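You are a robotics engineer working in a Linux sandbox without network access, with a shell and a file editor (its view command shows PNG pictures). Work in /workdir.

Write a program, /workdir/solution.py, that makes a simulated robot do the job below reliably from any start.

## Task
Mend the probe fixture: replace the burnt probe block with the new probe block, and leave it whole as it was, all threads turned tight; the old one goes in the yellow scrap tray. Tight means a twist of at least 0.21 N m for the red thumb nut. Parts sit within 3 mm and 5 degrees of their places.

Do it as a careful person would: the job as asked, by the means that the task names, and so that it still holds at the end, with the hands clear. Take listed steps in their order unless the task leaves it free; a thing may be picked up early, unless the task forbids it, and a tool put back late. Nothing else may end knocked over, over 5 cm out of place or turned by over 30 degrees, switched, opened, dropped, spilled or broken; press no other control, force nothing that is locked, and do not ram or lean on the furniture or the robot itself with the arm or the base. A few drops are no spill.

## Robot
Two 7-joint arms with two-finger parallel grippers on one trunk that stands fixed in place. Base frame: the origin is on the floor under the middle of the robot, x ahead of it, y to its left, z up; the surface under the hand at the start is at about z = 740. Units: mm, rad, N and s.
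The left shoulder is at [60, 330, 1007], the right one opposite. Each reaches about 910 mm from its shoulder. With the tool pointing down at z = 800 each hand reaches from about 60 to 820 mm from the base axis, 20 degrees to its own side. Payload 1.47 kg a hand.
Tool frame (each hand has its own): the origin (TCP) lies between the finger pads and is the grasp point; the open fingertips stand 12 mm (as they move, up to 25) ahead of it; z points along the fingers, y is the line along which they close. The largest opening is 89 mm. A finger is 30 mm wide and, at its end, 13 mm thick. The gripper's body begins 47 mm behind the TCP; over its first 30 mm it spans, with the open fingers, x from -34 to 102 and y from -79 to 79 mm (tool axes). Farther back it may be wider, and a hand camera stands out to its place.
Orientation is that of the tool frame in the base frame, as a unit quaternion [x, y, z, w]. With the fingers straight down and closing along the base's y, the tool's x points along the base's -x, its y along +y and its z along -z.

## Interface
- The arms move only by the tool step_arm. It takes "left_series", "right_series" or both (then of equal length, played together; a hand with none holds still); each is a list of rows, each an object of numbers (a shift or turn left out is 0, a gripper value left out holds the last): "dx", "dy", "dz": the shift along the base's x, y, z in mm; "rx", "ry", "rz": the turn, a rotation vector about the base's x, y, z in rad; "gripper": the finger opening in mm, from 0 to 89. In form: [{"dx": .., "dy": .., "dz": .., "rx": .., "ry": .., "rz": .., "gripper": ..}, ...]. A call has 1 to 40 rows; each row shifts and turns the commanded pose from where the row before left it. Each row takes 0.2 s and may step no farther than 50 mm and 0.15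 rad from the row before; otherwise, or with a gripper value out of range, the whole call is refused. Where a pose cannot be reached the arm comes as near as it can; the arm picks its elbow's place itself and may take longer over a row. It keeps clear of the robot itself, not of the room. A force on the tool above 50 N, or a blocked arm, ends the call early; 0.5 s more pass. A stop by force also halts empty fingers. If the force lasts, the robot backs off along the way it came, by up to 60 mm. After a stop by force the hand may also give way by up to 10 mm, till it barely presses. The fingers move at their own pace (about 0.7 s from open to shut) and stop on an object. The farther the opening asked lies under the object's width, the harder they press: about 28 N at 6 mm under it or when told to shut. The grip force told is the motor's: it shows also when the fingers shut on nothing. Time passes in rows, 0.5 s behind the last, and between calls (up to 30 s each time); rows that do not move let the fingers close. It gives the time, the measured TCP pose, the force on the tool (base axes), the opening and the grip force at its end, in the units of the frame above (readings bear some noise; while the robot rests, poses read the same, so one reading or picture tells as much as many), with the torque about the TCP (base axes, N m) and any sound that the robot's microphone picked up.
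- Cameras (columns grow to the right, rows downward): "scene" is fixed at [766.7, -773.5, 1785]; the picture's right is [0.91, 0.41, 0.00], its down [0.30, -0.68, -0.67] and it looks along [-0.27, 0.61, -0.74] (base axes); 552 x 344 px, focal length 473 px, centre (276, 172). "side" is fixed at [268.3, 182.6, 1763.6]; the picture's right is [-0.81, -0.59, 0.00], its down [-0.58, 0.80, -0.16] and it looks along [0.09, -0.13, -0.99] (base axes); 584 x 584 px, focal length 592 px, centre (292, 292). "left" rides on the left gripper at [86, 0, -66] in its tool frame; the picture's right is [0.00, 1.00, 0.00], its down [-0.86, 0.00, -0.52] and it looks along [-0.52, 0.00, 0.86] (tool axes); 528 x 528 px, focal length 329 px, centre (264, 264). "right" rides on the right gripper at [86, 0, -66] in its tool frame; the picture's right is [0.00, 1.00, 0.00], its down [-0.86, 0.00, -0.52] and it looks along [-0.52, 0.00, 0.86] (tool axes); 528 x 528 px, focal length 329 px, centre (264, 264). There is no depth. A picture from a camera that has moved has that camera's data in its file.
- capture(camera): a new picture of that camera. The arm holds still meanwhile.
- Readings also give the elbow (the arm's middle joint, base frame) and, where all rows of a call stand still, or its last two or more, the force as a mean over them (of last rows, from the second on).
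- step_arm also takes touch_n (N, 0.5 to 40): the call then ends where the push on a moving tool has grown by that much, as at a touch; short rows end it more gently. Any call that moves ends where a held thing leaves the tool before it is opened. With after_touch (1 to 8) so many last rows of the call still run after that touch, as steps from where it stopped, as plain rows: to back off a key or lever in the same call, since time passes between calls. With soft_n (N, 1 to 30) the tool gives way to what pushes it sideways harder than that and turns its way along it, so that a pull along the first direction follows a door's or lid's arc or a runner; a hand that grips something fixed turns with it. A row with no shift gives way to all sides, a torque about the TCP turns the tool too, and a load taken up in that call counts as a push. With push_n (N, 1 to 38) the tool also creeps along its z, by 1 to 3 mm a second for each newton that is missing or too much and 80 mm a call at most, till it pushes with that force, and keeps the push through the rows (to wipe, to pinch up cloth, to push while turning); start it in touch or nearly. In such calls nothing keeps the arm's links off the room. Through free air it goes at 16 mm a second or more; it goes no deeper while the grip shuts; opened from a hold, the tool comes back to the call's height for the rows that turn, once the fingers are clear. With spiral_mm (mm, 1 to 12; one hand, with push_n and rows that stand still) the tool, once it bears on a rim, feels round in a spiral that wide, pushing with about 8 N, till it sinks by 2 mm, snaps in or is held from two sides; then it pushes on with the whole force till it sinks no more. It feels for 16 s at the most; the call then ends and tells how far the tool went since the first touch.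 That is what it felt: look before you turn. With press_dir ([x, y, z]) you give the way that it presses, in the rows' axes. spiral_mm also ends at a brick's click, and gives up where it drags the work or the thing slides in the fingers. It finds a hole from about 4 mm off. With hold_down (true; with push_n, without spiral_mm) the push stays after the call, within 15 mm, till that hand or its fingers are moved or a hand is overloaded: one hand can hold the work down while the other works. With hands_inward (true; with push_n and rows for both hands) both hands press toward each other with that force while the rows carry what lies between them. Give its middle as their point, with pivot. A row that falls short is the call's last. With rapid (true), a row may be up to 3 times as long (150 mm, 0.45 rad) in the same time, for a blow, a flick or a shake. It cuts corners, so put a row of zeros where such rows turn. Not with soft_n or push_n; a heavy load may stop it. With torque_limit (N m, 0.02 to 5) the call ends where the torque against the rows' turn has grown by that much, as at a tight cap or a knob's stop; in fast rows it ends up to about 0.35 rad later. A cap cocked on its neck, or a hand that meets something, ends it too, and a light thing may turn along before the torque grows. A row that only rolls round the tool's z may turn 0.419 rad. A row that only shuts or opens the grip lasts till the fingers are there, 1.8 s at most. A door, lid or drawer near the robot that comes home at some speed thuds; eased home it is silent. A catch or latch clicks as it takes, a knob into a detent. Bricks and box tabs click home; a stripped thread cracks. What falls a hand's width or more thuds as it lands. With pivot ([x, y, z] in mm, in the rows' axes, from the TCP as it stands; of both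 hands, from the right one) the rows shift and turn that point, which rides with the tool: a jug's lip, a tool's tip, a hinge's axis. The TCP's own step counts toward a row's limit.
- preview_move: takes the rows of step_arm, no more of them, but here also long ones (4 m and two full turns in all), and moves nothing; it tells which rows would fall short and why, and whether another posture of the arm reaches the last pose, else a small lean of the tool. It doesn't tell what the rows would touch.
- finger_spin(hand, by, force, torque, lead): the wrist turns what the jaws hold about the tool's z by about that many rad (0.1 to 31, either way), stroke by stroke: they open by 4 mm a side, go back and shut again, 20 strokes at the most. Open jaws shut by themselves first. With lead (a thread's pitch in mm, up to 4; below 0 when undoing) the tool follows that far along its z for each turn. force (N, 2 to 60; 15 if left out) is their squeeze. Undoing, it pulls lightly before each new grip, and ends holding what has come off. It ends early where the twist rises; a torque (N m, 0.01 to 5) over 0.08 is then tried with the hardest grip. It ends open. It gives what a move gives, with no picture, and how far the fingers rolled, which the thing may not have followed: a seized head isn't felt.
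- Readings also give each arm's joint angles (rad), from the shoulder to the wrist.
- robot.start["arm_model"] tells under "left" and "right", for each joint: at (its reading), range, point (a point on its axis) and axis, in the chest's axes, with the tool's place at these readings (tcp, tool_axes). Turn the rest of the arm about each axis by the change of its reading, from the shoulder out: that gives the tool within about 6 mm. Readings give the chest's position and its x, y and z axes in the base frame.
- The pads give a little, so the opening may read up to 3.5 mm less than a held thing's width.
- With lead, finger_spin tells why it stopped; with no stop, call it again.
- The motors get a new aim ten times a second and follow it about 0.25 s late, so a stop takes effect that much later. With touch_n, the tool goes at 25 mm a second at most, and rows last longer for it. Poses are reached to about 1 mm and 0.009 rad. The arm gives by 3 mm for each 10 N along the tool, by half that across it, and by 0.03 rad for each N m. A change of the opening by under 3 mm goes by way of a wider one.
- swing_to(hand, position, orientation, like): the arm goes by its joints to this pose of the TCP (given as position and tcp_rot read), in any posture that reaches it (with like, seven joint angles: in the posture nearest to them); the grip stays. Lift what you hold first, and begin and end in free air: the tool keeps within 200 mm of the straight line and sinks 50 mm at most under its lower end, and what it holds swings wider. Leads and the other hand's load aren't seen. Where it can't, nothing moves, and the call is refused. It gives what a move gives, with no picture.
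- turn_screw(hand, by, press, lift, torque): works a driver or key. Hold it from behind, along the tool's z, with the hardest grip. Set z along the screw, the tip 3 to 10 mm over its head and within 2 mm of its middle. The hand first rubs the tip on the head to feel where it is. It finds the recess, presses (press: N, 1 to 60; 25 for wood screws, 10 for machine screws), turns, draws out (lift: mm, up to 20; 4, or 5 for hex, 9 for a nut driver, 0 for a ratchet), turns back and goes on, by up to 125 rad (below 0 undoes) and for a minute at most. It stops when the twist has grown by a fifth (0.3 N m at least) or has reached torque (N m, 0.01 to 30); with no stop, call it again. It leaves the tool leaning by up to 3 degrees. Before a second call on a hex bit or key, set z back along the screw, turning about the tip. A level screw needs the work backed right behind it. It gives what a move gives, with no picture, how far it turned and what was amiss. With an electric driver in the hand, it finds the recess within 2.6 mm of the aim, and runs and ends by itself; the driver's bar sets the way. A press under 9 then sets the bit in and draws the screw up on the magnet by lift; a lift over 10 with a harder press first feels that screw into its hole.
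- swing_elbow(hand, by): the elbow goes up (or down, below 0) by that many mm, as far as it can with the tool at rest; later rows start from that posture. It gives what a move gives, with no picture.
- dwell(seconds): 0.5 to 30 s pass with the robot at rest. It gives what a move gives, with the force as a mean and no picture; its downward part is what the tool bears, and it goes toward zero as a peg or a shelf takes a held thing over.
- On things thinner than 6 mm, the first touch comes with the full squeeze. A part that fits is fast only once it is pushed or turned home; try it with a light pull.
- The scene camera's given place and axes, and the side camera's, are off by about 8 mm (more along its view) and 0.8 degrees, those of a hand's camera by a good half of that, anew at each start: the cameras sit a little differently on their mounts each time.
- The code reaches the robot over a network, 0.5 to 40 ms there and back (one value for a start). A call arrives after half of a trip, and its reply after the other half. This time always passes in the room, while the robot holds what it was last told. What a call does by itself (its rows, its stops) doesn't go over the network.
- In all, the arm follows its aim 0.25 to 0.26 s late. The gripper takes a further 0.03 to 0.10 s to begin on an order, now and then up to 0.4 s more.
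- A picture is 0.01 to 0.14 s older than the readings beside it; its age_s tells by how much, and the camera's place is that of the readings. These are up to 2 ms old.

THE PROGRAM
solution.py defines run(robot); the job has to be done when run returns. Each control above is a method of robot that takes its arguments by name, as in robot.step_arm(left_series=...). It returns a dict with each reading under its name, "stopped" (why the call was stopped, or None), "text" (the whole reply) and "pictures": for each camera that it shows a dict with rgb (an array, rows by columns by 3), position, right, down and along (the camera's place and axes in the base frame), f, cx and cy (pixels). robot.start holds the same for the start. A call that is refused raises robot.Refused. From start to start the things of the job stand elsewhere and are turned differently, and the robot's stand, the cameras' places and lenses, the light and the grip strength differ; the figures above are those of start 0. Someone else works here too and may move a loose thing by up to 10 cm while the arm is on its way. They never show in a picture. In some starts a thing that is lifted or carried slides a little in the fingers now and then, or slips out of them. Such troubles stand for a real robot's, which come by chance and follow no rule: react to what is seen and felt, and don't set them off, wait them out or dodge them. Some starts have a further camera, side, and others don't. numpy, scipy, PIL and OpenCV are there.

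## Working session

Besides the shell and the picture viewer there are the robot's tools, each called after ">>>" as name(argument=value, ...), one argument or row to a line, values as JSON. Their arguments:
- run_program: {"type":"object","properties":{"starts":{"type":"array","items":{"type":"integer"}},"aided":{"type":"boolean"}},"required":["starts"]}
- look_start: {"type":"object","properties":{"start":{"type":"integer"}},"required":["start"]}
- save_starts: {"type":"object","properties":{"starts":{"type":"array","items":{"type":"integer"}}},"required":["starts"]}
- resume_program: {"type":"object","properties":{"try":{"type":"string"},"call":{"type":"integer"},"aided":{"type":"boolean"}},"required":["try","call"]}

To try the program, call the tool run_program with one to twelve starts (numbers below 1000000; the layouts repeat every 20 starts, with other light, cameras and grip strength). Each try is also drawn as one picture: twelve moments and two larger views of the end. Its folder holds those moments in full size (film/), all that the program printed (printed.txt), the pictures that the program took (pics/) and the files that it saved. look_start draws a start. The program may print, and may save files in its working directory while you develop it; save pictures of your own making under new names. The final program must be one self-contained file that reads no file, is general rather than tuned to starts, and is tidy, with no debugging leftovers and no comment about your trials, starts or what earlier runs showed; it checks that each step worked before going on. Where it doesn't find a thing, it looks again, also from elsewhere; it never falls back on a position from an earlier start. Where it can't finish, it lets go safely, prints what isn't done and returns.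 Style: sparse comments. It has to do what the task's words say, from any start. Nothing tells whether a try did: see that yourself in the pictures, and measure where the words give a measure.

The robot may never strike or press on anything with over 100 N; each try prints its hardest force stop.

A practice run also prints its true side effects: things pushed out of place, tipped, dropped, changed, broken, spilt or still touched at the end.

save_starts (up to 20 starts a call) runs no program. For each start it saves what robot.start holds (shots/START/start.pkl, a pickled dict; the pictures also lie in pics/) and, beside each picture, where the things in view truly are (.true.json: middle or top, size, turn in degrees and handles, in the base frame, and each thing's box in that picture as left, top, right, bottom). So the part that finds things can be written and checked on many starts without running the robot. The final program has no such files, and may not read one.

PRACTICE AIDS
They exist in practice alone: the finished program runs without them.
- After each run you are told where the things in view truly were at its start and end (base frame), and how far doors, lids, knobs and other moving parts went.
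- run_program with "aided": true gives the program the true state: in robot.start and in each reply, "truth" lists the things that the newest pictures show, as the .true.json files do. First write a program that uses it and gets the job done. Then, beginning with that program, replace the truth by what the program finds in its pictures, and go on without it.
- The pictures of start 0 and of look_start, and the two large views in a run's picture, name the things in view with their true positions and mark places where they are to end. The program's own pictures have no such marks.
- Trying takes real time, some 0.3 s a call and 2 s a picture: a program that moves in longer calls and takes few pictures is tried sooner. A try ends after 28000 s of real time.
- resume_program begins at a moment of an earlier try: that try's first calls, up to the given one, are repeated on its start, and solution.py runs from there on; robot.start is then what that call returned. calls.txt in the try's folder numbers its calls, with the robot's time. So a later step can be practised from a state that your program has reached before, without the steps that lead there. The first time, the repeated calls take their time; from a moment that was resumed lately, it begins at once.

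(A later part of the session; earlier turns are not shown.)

```bash
cd /workdir; md5sum solution.py; wc -l solution.py; ls runs | tail -30; ls runs/043_start222 runs/043_start222/pics | head -80
```

```text
350aaeb47eb4fca5b1aa217c75360c39  solution.py
1086 solution.py
040_start197
041_start154
041_start157
041_start182
041_start186
041_start188
042_start204
042_start205
042_start206
042_start207
042_start208
042_start209
042_start210
042_start211
042_start212
042_start213
042_start214
042_start215
043_start216
043_start217
043_start218
043_start219
043_start220
043_start221
043_start222
043_start223
043_start224
043_start225
043_start226
043_start227
runs/043_start222:
calls.txt
film
film.png
pics
printed.txt
solution.py

runs/043_start222/pics:
000_left.json
000_left.png
000_right.json
000_right.png
000_scene.json
000_scene.png
000_side.json
000_side.png
005_left.json
005_left.png
008_left.json
008_left.png
012_left.json
012_left.png
015_left.json
015_left.png
020_left.json
020_left.png
024_left.json
024_left.png
028_left.json
028_left.png
031_left.json
031_left.png
035_left.json
035_left.png
038_left.json
038_left.png
042_left.json
042_left.png
050_left.json
050_left.png
054_left.json
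054_left.png
059_left.json
059_left.png
063_left.json
063_left.png
066_left.json
066_left.png
121_left.json
121_left.png
127_left.json
127_left.png
136_left.json
136_left.png
188_left.json
188_left.png
193_left.json
193_left.png
202_left.json
202_left.png
206_left.json
206_left.png
214_left.json
214_left.png
221_left.json
221_left.png
230_left.json
230_left.png
235_right.json
235_right.png
239_right.json
239_right.png
242_right.json
242_right.png
245_right.json
245_right.png
251_right.json
251_right.png
258_right.json
```

```bash
cd /workdir; for s in 216 217 218 219 220 221 222 223 224 225 226 227; do d=runs/043_start$s; echo "== $s: $(wc -l < $d/calls.txt) calls, pics $(ls $d/pics/*.png | wc -l)"; cat $d/printed.txt | head; done; head -30 runs/043_start222/calls.txt
```

```text
== 216: 421 calls, pics 49
The new block is fitted, both nuts are tight and the burnt block is in the scrap tray.
== 217: 424 calls, pics 49
The new block is fitted, both nuts are tight and the burnt block is in the scrap tray.
== 218: 444 calls, pics 54
The new block is fitted, both nuts are tight and the burnt block is in the scrap tray.
== 219: 448 calls, pics 54
The new block is fitted, both nuts are tight and the burnt block is in the scrap tray.
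== 220: 452 calls, pics 54
The new block is fitted, both nuts are tight and the burnt block is in the scrap tray.
== 221: 421 calls, pics 49
The new block is fitted, both nuts are tight and the burnt block is in the scrap tray.
== 222: 474 calls, pics 61
The new block is fitted, both nuts are tight and the burnt block is in the scrap tray.
== 223: 427 calls, pics 49
The new block is fitted, both nuts are tight and the burnt block is in the scrap tray.
== 224: 413 calls, pics 49
The new block is fitted, both nuts are tight and the burnt block is in the scrap tray.
== 225: 414 calls, pics 49
The new block is fitted, both nuts are tight and the burnt block is in the scrap tray.
== 226: 433 calls, pics 49
The new block is fitted, both nuts are tight and the burnt block is in the scrap tray.
== 227: 444 calls, pics 54
The new block is fitted, both nuts are tight and the burnt block is in the scrap tray.
1 2.5 s swing_to
2 6.1 s swing_to
3 7.1 s dwell
4 7.1 s capture
5 9.5 s swing_to
6 10.5 s dwell
7 10.5 s capture
8 12.8 s swing_to
9 13.8 s dwell
10 13.8 s capture
11 16.2 s swing_to
12 17.2 s dwell
13 17.2 s capture
14 18.9 s step_arm
15 20.1 s swing_to
16 21.1 s dwell
17 21.1 s capture
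18 24.2 s swing_to
19 25.2 s dwell
20 25.2 s capture
21 28.4 s swing_to
22 29.4 s dwell
23 29.4 s capture
24 33.1 s swing_to
25 34.2 s dwell
26 34.2 s capture
27 36.5 s swing_to
28 37.5 s dwell
29 37.5 s capture
30 39.8 s swing_to
```

```bash
cd /workdir; sed -n 1,560p solution.py
```

```text
"""Mend the probe fixture: swap the burnt probe block for the new one."""
from itertools import product

import cv2
import numpy as np
from scipy.spatial.transform import Rotation

PI = np.pi
FLIP = np.diag([-1.0, 1.0, -1.0])  # tool axes to hand axes, whose z is up when the fingers point down
inv = np.linalg.inv
norm = np.linalg.norm


# Geometry: poses are 4 x 4 matrices in the base frame.

def frame(position=(0, 0, 0), yaw=0.0, lean=(0, 0, 0)):
    pose = np.eye(4)
    c, s = np.cos(yaw), np.sin(yaw)
    pose[:3, :3] = cv2.Rodrigues(np.array(lean, float))[0] @ [[c, -s, 0], [s, c, 0], [0, 0, 1]]
    pose[:3, 3] = position
    return pose


def split(pose):
    """Position, yaw and lean, as frame takes them."""
    axis = np.array([-pose[1, 2], pose[0, 2], 0.0])
    lean = axis * tilt(pose) / max(norm(axis), 1e-9)
    level = frame(lean=-lean) @ pose
    return pose[:3, 3].copy(), np.arctan2(level[1, 0], level[0, 0]), lean


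def tilt(pose):
    return np.arctan2(norm(pose[:2, 2]), pose[2, 2])


def nudged(pose, change):
    return pose @ frame(change[:3], lean=change[3:6])


def raised(pose, height):
    return frame((0, 0, height)) @ pose


def apply(pose, points):
    return np.asarray(points, float) @ pose[:3, :3].T + pose[:3, 3]


def wrap(angle):
    return (angle + PI) % (2 * PI) - PI


class Shape:
    """A convex solid of one colour, standing on its origin, with rounded corners and bevelled edges."""

    def __init__(self, colour, length, width, height, corner=0.0, bevel=0.0, foot=None):
        self.colour, self.half, self.height = colour, np.array([length, width]) / 2, height
        self.round = corner * 2 >= length
        rise, inset = foot or (bevel, bevel)
        levels = {(0.0, inset), (rise, 0.0), (height - bevel, 0.0), (height, bevel)}
        arc = np.linspace(0, PI / 2, 8 if self.round else 3)
        vertices = []
        for z, cut in levels:
            radius = max(corner - cut, 0.0)
            quarter = self.half - cut - radius + radius * np.c_[np.cos(arc), np.sin(arc)]
            vertices += [(x * i, y * j, z) for x, y in quarter for i in (-1, 1) for j in (-1, 1)]
        self.vertices = np.unique(np.round(vertices, 3), axis=0)
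        xs, ys = (np.linspace(-half, half, int(half / 6) + 2) for half in self.half)
        self.base = np.array([(x, y, 0) for x in xs for y in ys]) * (0.75 if self.round else 1)

    def ring(self, margin=0.0, z=0.0, count=24):
        angle = np.arange(count) * 2 * PI / count
        unit = np.c_[np.cos(angle), np.sin(angle)]
        if not self.round:
            unit /= np.abs(unit).max(1, keepdims=True)
        return np.c_[unit * (self.half + margin), np.full(count, z)]

    def covers(self, pose, points, margin=0.0):
        """Which points lie over or under the solid."""
        hull = cv2.convexHull(apply(pose, self.vertices)[:, :2].astype(np.float32))[:, 0]
        along = np.roll(hull, -1, 0) - hull
        normal = np.c_[along[:, 1], -along[:, 0]] / (norm(along, axis=1)[:, None] + 1e-9)
        return (points[..., :2] @ normal.T - (hull * normal).sum(1)).max(-1) <= margin


SLAB = Shape("brown", 216, 146, 5, bevel=0.4)
PLATE = Shape("green", 176, 56, 10)
NUT = Shape("red", 27.7, 27.7, 19.1, corner=13.85, foot=(7.6, 6))
BLOCK = Shape("beige", 90, 44, 22, corner=1.0, bevel=0.7)
TRAY = Shape("yellow", 156, 126, 30, corner=7, bevel=2, foot=(3, 3))
PINS = Shape(None, 62, 26, 36)
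RIM = 13
ON_EDGE, EDGE_SEAT = [(Shape("green", 176, 10, 56), frame())], frame((0, 5, 28), lean=(PI / 2, 0, 0))
# The foot of a block may be hidden by its pocket, or shaded up to the lower edge of the red band.
IN_POCKET, IN_SHADE = ([(Shape("beige", 90, 44, 22 - z, corner=1.0, bevel=0.7), frame((0, 0, z)))] for z in (7, 12))
TRAY_WALLS = [(Shape(None, 160, 130, 4), frame())]
TRAY_WALLS += [(Shape(None, 8, 130, 28), frame((x, 0, 0))) for x in (-76, 76)]
TRAY_WALLS += [(Shape(None, 160, 8, 28), frame((0, y, 0))) for y in (-61, 61)]

# The fixture's frame lies in the middle of its top, with x toward the red mark.
FIXTURE_HEIGHT = 50
SLAB_SEAT = frame((0, 0, -SLAB.height))
PLATE_SEAT = frame((0, 0, 22))
NUT_SEATS = [frame((72, 0, 32)), frame((-72, 0, 32))]
ASSEMBLY = [(SLAB, SLAB_SEAT), (PLATE, PLATE_SEAT)] + [(NUT, seat) for seat in NUT_SEATS]
FIXED = [(Shape(None, 226, 156, FIXTURE_HEIGHT), frame((0, 0, -FIXTURE_HEIGHT))),
         (Shape(None, 280, 30, 10), frame((0, 0, -FIXTURE_HEIGHT))), (Shape(None, 100, 52, 8), frame())]
FIXED += [(Shape(None, 8, 8, 44), frame((x, 0, 0))) for x in (-72, 72)]
RED_MARK = [(x, y, 0) for x in (38, 44) for y in (36, 42, 48)]
RED_STRIPE = [(41, y, 22) for y in range(-16, 17, 4)]


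# Seeing

class Camera:
    def __init__(self, picture):
        rgb = picture["rgb"][::3, ::3].reshape(-1, 3).astype(np.float32)
        high, low = rgb.max(1), rgb.min(1)
        grey = np.median(rgb[(high > 60) & (high < 245) & (high - low < 0.25 * high)], 0)
        self.balance = grey.mean() / grey
        self.mount = np.zeros(6)


class View:
    def __init__(self, picture, camera):
        self.camera, self.f = camera, picture["f"]
        self.centre = np.array([picture["cx"], picture["cy"]]) - 0.5
        self.nominal = frame(picture["position"])
        u, _, v = np.linalg.svd(np.c_[picture["right"], picture["down"], picture["along"]])
        self.nominal[:3, :3] = u @ v
        white = 0.98 * camera.balance.min()
        self.rgb = np.minimum(picture["rgb"] * camera.balance / 255, white).astype(np.float32)
        self.size = np.array(self.rgb.shape[1::-1])
        smooth = cv2.GaussianBlur(self.rgb, (0, 0), 0.7)
        hue, sat, val = cv2.split(cv2.cvtColor(smooth, cv2.COLOR_RGB2HSV))
        warm, glare = smooth[..., 0] > 1.21 * smooth[..., 1], val > 0.99 * white
        grey = (sat < 0.1) & (val > 0.22)
        self.level = np.median(val[grey]) if grey.sum() > 2000 else 0.6
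        self.sat, self.val = sat, val
        dark = (val < 0.5 * self.level) & (sat * val < 0.06 * self.level) | (val < 0.22 * self.level)
        dark[:int(0.52 * self.size[1])] = False
        self.fingers = cv2.dilate(cv2.morphologyEx(dark.astype(np.uint8), cv2.MORPH_OPEN, np.ones((5, 5))),
                                  np.ones((3, 3))).astype(np.float32)
        red = ((hue < 14) | (hue > 335)) & (sat > 0.22)
        masks = {"red": red,
                 "green": (hue > 70) & (hue < 180) & (sat > 0.14),
                 "brown": (hue > 16) & (hue < 38) & (sat > 0.3),
                 "yellow": (hue > 34) & (hue < 58 + 4 * glare) & (sat > 0.55 - 0.1 * glare),
                 "beige": (hue > 20) & (hue < 62) & (sat > 0.11 - 0.05 * glare) & (sat < 0.46 - 0.18 * glare)
                 & ~warm & (sat * val > 0.05 * self.level) | red}
        self.masks = {name: (mask & ~dark & (val > 0.15 * self.level)).astype(np.float32)
                      for name, mask in masks.items()}
        self.masks["beige"][glare & (sat < 0.06)] = 0.5  # overexposed: may be table or block

    @property
    def pose(self):
        return nudged(self.nominal, self.camera.mount)

    def project(self, points, pose=None):
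        pose = self.pose if pose is None else pose
        local = (points - pose[:3, 3]) @ pose[:3, :3]
        return local[..., :2] / np.maximum(local[..., 2:], 1.0) * self.f + self.centre

    def shows(self, pixels, border=2):
        inside = ((pixels > border) & (pixels < self.size - 1 - border)).all(-1)
        return inside & (pick(self.fingers, pixels) == 0)

    def votes(self, colour, points):
        """1 where a point has the colour, -1 where it has not, 0 where it is out of sight."""
        pixels = self.project(points)
        return (2 * pick(self.masks[colour], pixels) - 1) * self.shows(pixels)

    def edges(self, shape, pose, reach):
        """Look for the shape's outline within reach (mm) of where it would be at this pose."""
        corners = self.project(apply(pose, shape.vertices))
        hull = cv2.convexHull(corners.astype(np.float32), returnPoints=False).ravel()
        a, b = hull, np.roll(hull, -1)
        along = corners[b] - corners[a]
        length = norm(along, axis=1)
        ends = np.cumsum(np.minimum(length, 600))
        station = np.arange(0.5, 120) * ends[-1] / 120
        side = np.searchsorted(ends, station)
        share = (1 - (ends[side] - station) / np.minimum(length[side], 600))[:, None]
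        points = shape.vertices[a[side]] * (1 - share) + shape.vertices[b[side]] * share
        normal = np.c_[along[side, 1], -along[side, 0]] / length[side, None]
        pixels = self.project(apply(pose, points))
        distance = norm(pose[:3, 3] - self.pose[:3, 3])
        span = int(np.clip(reach * self.f / distance, 3, 45))
        steps = np.arange(-span - 3, span + 3.01, 0.5)
        k = np.arange(6, len(steps) - 6)

        def either_side(image):
            total = np.cumsum(sample(image, pixels, normal, np.r_[steps[0], steps]), 1)
            return (total[:, k - 1] - total[:, k - 6]) / 5, (total[:, k + 7] - total[:, k + 2]) / 5

        within, beyond = either_side(self.masks[shape.colour])
        contrast = norm(np.subtract(*either_side(self.rgb)), axis=2) / self.level
        score = within * (0.4 * (1 - beyond) + 0.6 * contrast / (contrast + 0.08))
        best = (score - 0.15 * np.abs(steps[k]) / span).argmax(1)
        found = pixels + steps[k][best, None] * normal
        strip = sample(self.rgb, found, normal, np.arange(-3, 3.01, 0.25))
        inner, outer = strip[:, :3].mean(1, keepdims=True), strip[:, -3:].mean(1, keepdims=True)
        blend = ((strip - outer) * (inner - outer)).sum(2) / (((inner - outer) ** 2).sum(2) + 1e-9)
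        found += (np.clip(blend, 0, 1).sum(1, keepdims=True) * 0.25 - 3.125) * normal
        good = (score.max(1) > 0.36) & self.shows(found + 3 * normal) & self.shows(found)
        visible = self.shows(pixels + 3 * normal) & self.shows(pixels)
        weight = np.sqrt(min(1.0, ends[-1] / 120 / 4))
        return points[good], found[good], normal[good] * weight, weight, visible.sum()

    def hide(self, shapes, pose):
        corners = self.project(apply(pose, np.vstack([shape.vertices for shape in shapes])))
        cv2.fillConvexPoly(self.fingers, cv2.convexHull(corners.astype(np.int32)), 1.0)

    def bare_table(self):
        if "table" not in self.masks:
            light = np.log(cv2.GaussianBlur(self.val, (0, 0), 1.3) + 0.02)
            slope = np.hypot(*np.gradient(light))
            plain = ((self.sat < 0.11) & (self.val > 0.45 * self.level) & (slope < 0.022)).astype(np.uint8)
            plain = cv2.morphologyEx(plain, cv2.MORPH_OPEN, np.ones((9, 9)))
            _, labels = cv2.connectedComponents(plain, connectivity=4)
            areas = np.bincount(labels[:self.size[1] * 2 // 3].ravel(), minlength=2)
            table = (labels == 1 + areas[1:].argmax()).astype(np.uint8)
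            self.masks["table"] = cv2.morphologyEx(table, cv2.MORPH_CLOSE, np.ones((11, 11))).astype(np.float32)
        return self.masks["table"]


def pick(image, pixels):
    column, row = np.moveaxis(np.clip(pixels + 0.5, 0, np.array(image.shape[1::-1]) - 1).astype(int), -1, 0)
    return image[row, column]


def sample(image, pixels, normal, steps):
    where = (pixels[:, None] + steps[:, None] * normal[:, None]).astype(np.float32)
    return cv2.remap(image, where, None, cv2.INTER_LINEAR, borderMode=cv2.BORDER_REPLICATE)


def fit(model, pose, views, spread, reach=10.0, mount_spread=None):
    """Fit the outlines of a model, a list of (shape, seat), to the views.

    spread: how far the pose may be off, in its own axes. With mount_spread the camera is calibrated too.
    Returns the pose and the share of the visible outline that was found.
    """
    camera = views[0].camera
    mount = camera.mount.copy()
    scale = np.r_[spread, mount_spread] if mount_spread is not None else np.array(spread, float)
    x = np.zeros(len(scale))

    def misses(x, edges):
        change = x * scale
        placed = nudged(pose, change)
        eyes = {view: nudged(view.nominal, mount + change[6:]) if len(x) > 6 else view.pose for view in views}
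        return np.concatenate([((view.project(apply(placed @ seat, points), eyes[view]) - found) * normal).sum(1)
                               for view, seat, (points, found, normal, _, _) in edges])

    for width in (reach, 0.7 * reach, 0.4 * reach, 0.2 * reach, 1.0, 1.0):
        placed = nudged(pose, x * scale)
        edges = [(view, seat, view.edges(shape, placed @ seat, width)) for view in views for shape, seat in model]
        for _ in range(4):
            miss = misses(x, edges)
            if len(miss) < 10:
                return pose, 0.0
            slope = np.array([(misses(x + 1e-4 * unit, edges) - miss) / 1e-4 for unit in np.eye(len(x))]).T
            trust = 1 / (1 + (miss / max(0.5, 1.5 * np.median(np.abs(miss)) * (width > 1))) ** 2)
            x -= np.linalg.solve(slope.T * trust @ slope + np.eye(len(x)), slope.T * trust @ miss + x)
        if len(x) > 6:
            camera.mount = mount + (x * scale)[6:]
    weights = np.concatenate([np.full(len(e[0]), e[3]) for _, _, e in edges])
    hits = (np.abs(misses(x, edges)) < 1.3 * weights).sum()
    return nudged(pose, x * scale), hits / max(sum(e[4] for _, _, e in edges), 40 * len(edges))


def best(results):
    return max(results, key=lambda result: result[1], default=(None, 0.0))


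def search(model, views, spots, count=4):
    """The level poses at these spots that best match the model's colours."""
    shape, seat = model[0]
    probes = apply(seat, shape.ring(-0.35 * shape.half.min(), shape.height / 2, 8)) * [0.5, 0.5, 1]
    near = sum(np.maximum(view.votes(shape.colour, spots[:, None] + probes), 0).sum(1) for view in views)
    spots = spots[np.argsort(-near)[:min(1500, (near > 0).sum())]]
    if not len(spots):
        return []
    yaws = [0.0] if shape.round else np.arange(18) * PI / 18
    scores = np.zeros((len(spots), len(yaws)))
    for i, yaw in enumerate(yaws):
        for shape, seat in model:
            for sign, margin in ((1, -5), (-1, 4 + 0.35 * shape.height)):
                points = spots[:, None] + apply(frame(yaw=yaw) @ seat, shape.ring(margin, 0.6 * shape.height, 16))
                scores[:, i] += sign * sum(view.votes(shape.colour, points).mean(1) for view in views)
    poses = []
    while len(poses) < count and scores.max() > 0:
        spot, turn = np.unravel_index(scores.argmax(), scores.shape)
        poses.append(frame(spots[spot], yaws[turn]))
        scores[norm(spots[:, :2] - spots[spot, :2], axis=1) < 25] = 0
    return poses


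def grid(centre, radius, step):
    steps = np.arange(-radius, radius + 1, step)
    return np.array(centre, float)[:3] + np.array([(x, y, 0) for x in steps for y in steps])


def toward_red(pose, points, views):
    """The pose or its half turn, whichever has these points red; None if neither has."""
    options = [pose, pose @ frame(yaw=PI)]
    reds = [sum((view.votes("red", apply(option, points)) > 0).mean() for view in views) for option in options]
    return options[int(np.argmax(reds))] if abs(reds[0] - reds[1]) > 0.3 else None


# Moving

class Trouble(Exception):
    """A step did not work."""


class Arm:
    def __init__(self, robot, name, readings):
        self.robot, self.name, self.readings = robot, name, readings
        self.side = 1 if name == "right" else -1
        self.shoulder = np.add(robot.start["arm_model"][name]["point"][0], readings["chest position"])[:2]
        self.camera = Camera(robot.start["pictures"][name])
        self.first_view = View(robot.start["pictures"][name], self.camera)
        self.load = None
        self.sync()

    def read(self, what):
        return self.readings[f"{self.name}_{what}"]

    def call(self, control, **arguments):
        reply = getattr(self.robot, control)(**arguments)
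        self.readings.update(reply)
        return reply

    def look(self):
        self.call("dwell", seconds=0.5)
        return View(self.call("capture", camera=self.name)["pictures"][self.name], self.camera)

    @property
    def pose(self):
        pose = frame(self.read("position"))
        pose[:3, :3] = Rotation.from_quat(self.read("tcp_rot")).as_matrix() @ FLIP
        return pose

    def yaw_for(self, position, wrist):
        x, y = np.array(position[:2]) - self.shoulder
        return np.arctan2(y, x) - self.side * (wrist + PI)

    def wrist_for(self, pose):
        position, yaw, _ = split(pose)
        return wrap(self.side * (self.yaw_for(position, 0) - yaw))

    def upright(self, position, wrist):
        return frame(position, self.yaw_for(position, wrist))

    def unwound(self, pose, wrist=0.0):
        """Position, lean and the yaw that keeps the wrist within half a turn of this angle."""
        position, _, lean = split(pose)
        return np.r_[position, self.yaw_for(position, wrist + wrap(self.wrist_for(pose) - wrist)), lean]

    @staticmethod
    def wound(state):
        return frame(state[:3], state[3], state[4:])

    @property
    def aim(self):
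        return self.wound(self.state)

    def sync(self):
        self.state = self.unwound(self.pose, self.read("joint angles")[6])

    def move(self, *targets, step=40.0, rest=0, **options):
        """Go through poses and finger openings. True if a touch or torque limit ended it."""
        rows, state = [], self.state
        for target in targets:
            if np.isscalar(target):
                rows.append({"gripper": float(target)})
                continue
            change = self.unwound(target) - state
            rolls = norm(change[:3]) + 1000 * (norm(change[4:]) + norm(state[4:])) < 1e-3
            turns = (abs(change[3]) + norm(change[4:])) / (0.4 if rolls else 0.14)
            count = int(np.ceil(max(norm(change[:3]) / step, turns) - 1e-6))
            for _ in range(count):
                before, state = self.wound(state), state + change / count
                after = self.wound(state)
                turn = Rotation.from_matrix(after[:3, :3] @ before[:3, :3].T).as_rotvec()
                values = np.round(np.r_[change[:3] / count, turn], 6).tolist()
                rows.append(dict(zip(("dx", "dy", "dz", "rx", "ry", "rz"), values)))
        rows += [{"dx": 0.0}] * rest
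        for first in range(0, len(rows), 40):
            stopped = self.call("step_arm", **{self.name + "_series": rows[first:first + 40]}, **options)["stopped"]
            if stopped:
                self.sync()
                if "asked" in stopped or "spiral_mm" in options:
                    return True
                raise Trouble(stopped)
        self.state = state
        if "push_n" in options:
            self.sync()
        elif norm(self.pose[:3, 3] - state[:3]) > 10:
            self.sync()
            raise Trouble(f"the {self.name} hand fell short of its place")
        return False

    def settle(self, pose, **options):
        self.move(pose, **options)
        for _ in range(3):
            error = inv(pose) @ self.pose
            if np.abs(error[:3, 3]).max() < 0.4 and abs(error[1, 0]) < 0.005 and tilt(error) < 0.008:
                break
            self.state += 0.7 * (self.unwound(self.pose) - self.state)
            self.move(pose)

    def swing(self, pose):
        """Go through free air, ending with the elbow over the line from shoulder to hand, where it needs least room."""
        position, orientation = pose[:3, 3], Rotation.from_matrix(pose[:3, :3] @ FLIP).as_quat()
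        posture = np.array([self.side * self.yaw_for(position, -PI), 0, 0, 2, 0, 1.3, self.wrist_for(pose)])
        try:
            stopped = self.call("swing_to", hand=self.name, position=position.tolist(),
                                orientation=orientation.tolist(), like=posture.tolist())["stopped"]
        except self.robot.Refused:
            return self.move(pose)
        self.sync()
        if stopped:
            raise Trouble(stopped)


# The job

class Part:
    def __init__(self, name, shape, grasp_height=0.0):
        self.name, self.shape, self.grasp_height = name, shape, grasp_height
        self.model = [(shape, frame())]
        self.solids = [shape, PINS] if shape is BLOCK else [shape]
        self.width = self.breadth = 2 * shape.half[1]
        self.pose = self.held = None

    @property
    def open(self):
        return opening_for(self.width)

    @property
    def shut(self):
        return self.width - 8

    def off(self, goal):
        """Distance and angle from a pose; the turn of a round part does not count."""
        error = inv(goal) @ self.pose
        return norm(error[:3, 3]), max(tilt(error), 0 if self.shape.round else abs(split(error)[1]))


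# How far a fitted pose may stray from its guess: three shifts, three turns.
LEVEL = [6, 6, 0.4, 0.004, 0.004, 0.15]
ANYHOW = [8, 8, 8, 0.3, 0.3, 0.3]
UNMOVED = [0.3, 0.3, 0.3, 0.004, 0.004, 0.004]
SLID = [4, 0.3, 3, 0.004, 0.15, 0.004]
MOUNT = [4, 4, 6, 0.012, 0.012, 0.012]

TRIES = 8
REACH = 690
STROKE = 2.2  # the wrist turns a nut between minus and plus this angle
PITCH = 1.0
RISE = PITCH * STROKE / PI
THREAD = 6.4  # a nut's height over the plate where its thread takes
TIGHT = (0.38, 0.33, 0.3, 0.28, 0.27, 0.26, 0.25, 0.25, 0.24, 0.24)  # N m


def fingertips(opening):
    return np.interp(opening, (0, 20, 44, 56, 70, 89), (24.4, 25.2, 23.8, 22.0, 18.6, 12.2))


def opening_for(width):
    return width + (16 if width > 30 else 11)


def hand_points(opening):
    tip, side = -fingertips(opening), opening / 2
    finger = [(x, side + y, tip + z) for x in (-15, -7, 0, 7, 15) for y, z in ((1, 0), (7, 0), (13, 0), (22, 25))]
    body = [(x, y, 47) for x, y in ((34, 0), (34, 45), (20, 79), (-20, 79), (-34, 45), (-70, 20), (-104, 20))]
    return np.vstack([np.array(finger + body), np.array(finger + body) * [1, -1, 1]])


class Job:
    def __init__(self, robot):
        readings = dict(robot.start)
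        self.left, self.right = Arm(robot, "left", readings), Arm(robot, "right", readings)
        self.table, self.fixture = 740.0, None
        self.nuts = [Part("thumb nut", NUT, 30.0) for _ in NUT_SEATS]
        self.plate = Part("guard plate", PLATE, 24.0)
        self.old, self.new = Part("burnt block", BLOCK, 35.5), Part("new block", BLOCK, 35.5)
        self.tray = Part("scrap tray", TRAY)
        self.parts = self.nuts + [self.plate, self.old, self.new]
        self.obstacles = []
        self.overviews = [self.left.first_view]

    def steps(self):
        left, persist = self.left, self.persist
        return [("find the fixture", self.find_fixture),
                ("find the new block", lambda: self.find(left, self.new, apply(self.fixture, (190, -30, 0)))),
                ("take off the first nut", lambda: persist(left, self.nuts[0], self.take_nut_off)),
                ("take off the second nut", lambda: persist(left, self.nuts[1], self.take_nut_off)),
                ("take off the guard plate", lambda: persist(left, self.plate, self.lay_aside)),
                ("put the burnt block in the scrap tray", self.scrap_old_block),
                ("fit the new block", lambda: persist(left, self.new, self.bring, self.fixture, 8)),
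                ("refit the guard plate", lambda: persist(left, self.plate, self.bring, self.fixture @ PLATE_SEAT, 22)),
                ("screw the first nut tight", lambda: persist(left, self.nuts[0], self.put_nut_on)),
                ("screw the second nut tight", lambda: persist(left, self.nuts[1], self.put_nut_on))]

    def persist(self, arm, part, action, *arguments):
        """Do something with a part, and look for the part anew whenever it gets away."""
        for attempt in range(TRIES):
            try:
                if attempt:
                    self.recover(arm, part)
                return action(arm, part, *arguments)
            except Trouble:
                if attempt == TRIES - 1:
                    raise

    def recover(self, arm, part):
        arm.call("dwell", seconds=0.5)
        if self.still_holds(arm):
            arm.move(raised(arm.aim, 4), step=2)
        else:
            arm.move(max(part.open, arm.read("opening")))
            arm.move(raised(arm.aim, 30), step=10)
            self.find(arm, part)

    # What is known of the bench

    def ground(self, points, skip=None, margin=0.0):
        """The height of the highest known thing under each point."""
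        solids = [(shape, self.fixture @ seat) for shape, seat in FIXED] + self.obstacles
        solids += [(shape, part.pose) for part in self.parts if part is not skip and part.pose is not None
                   for shape in part.solids]
        if self.tray.pose is not None:
            solids += [(shape, self.tray.pose @ seat) for shape, seat in TRAY_WALLS]
        height = np.full(points.shape[:-1], self.table)
        for shape, pose in solids:
            top = apply(pose, shape.vertices)[:, 2].max()
            height = np.where(shape.covers(pose, points, margin), np.maximum(height, top), height)
        return height

    def seen_free(self, points):
        """Points in front of bare table in one of the overviews."""
        free = np.zeros(points.shape[:-1], bool)
        for view in self.overviews:
            pixels = view.project(points)
            free |= view.shows(pixels) & (pick(view.bare_table(), pixels) > 0)
        return free

    def hand_cost(self, arm, hand, part, width=None):
        points = apply(hand, hand_points(opening_for(width or part.width)))
        clash, near = (max(0.0, (self.ground(points, part, margin) + 1 - points[:, 2]).max()) for margin in (1.5, 6))
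        high = (points[:, 2] > hand[2, 3] + 30) & (self.ground(points, part) == self.table)
        unknown = (high & ~self.seen_free(points)).sum() if arm is self.left else 0
        wrist, far = abs(arm.wrist_for(hand)), max(0.0, norm(hand[:2, 3] - arm.shoulder) - REACH)
        outward = max(0.0, hand[0, 2], -arm.side * hand[1, 2])
        return (5 * clash + min(near, 4) + 0.15 * unknown + far + 10 * outward ** 2
                + 0.2 * wrist + 3 * max(0.0, wrist - 2.2) + 100 * max(0.0, wrist - 2.65))
```

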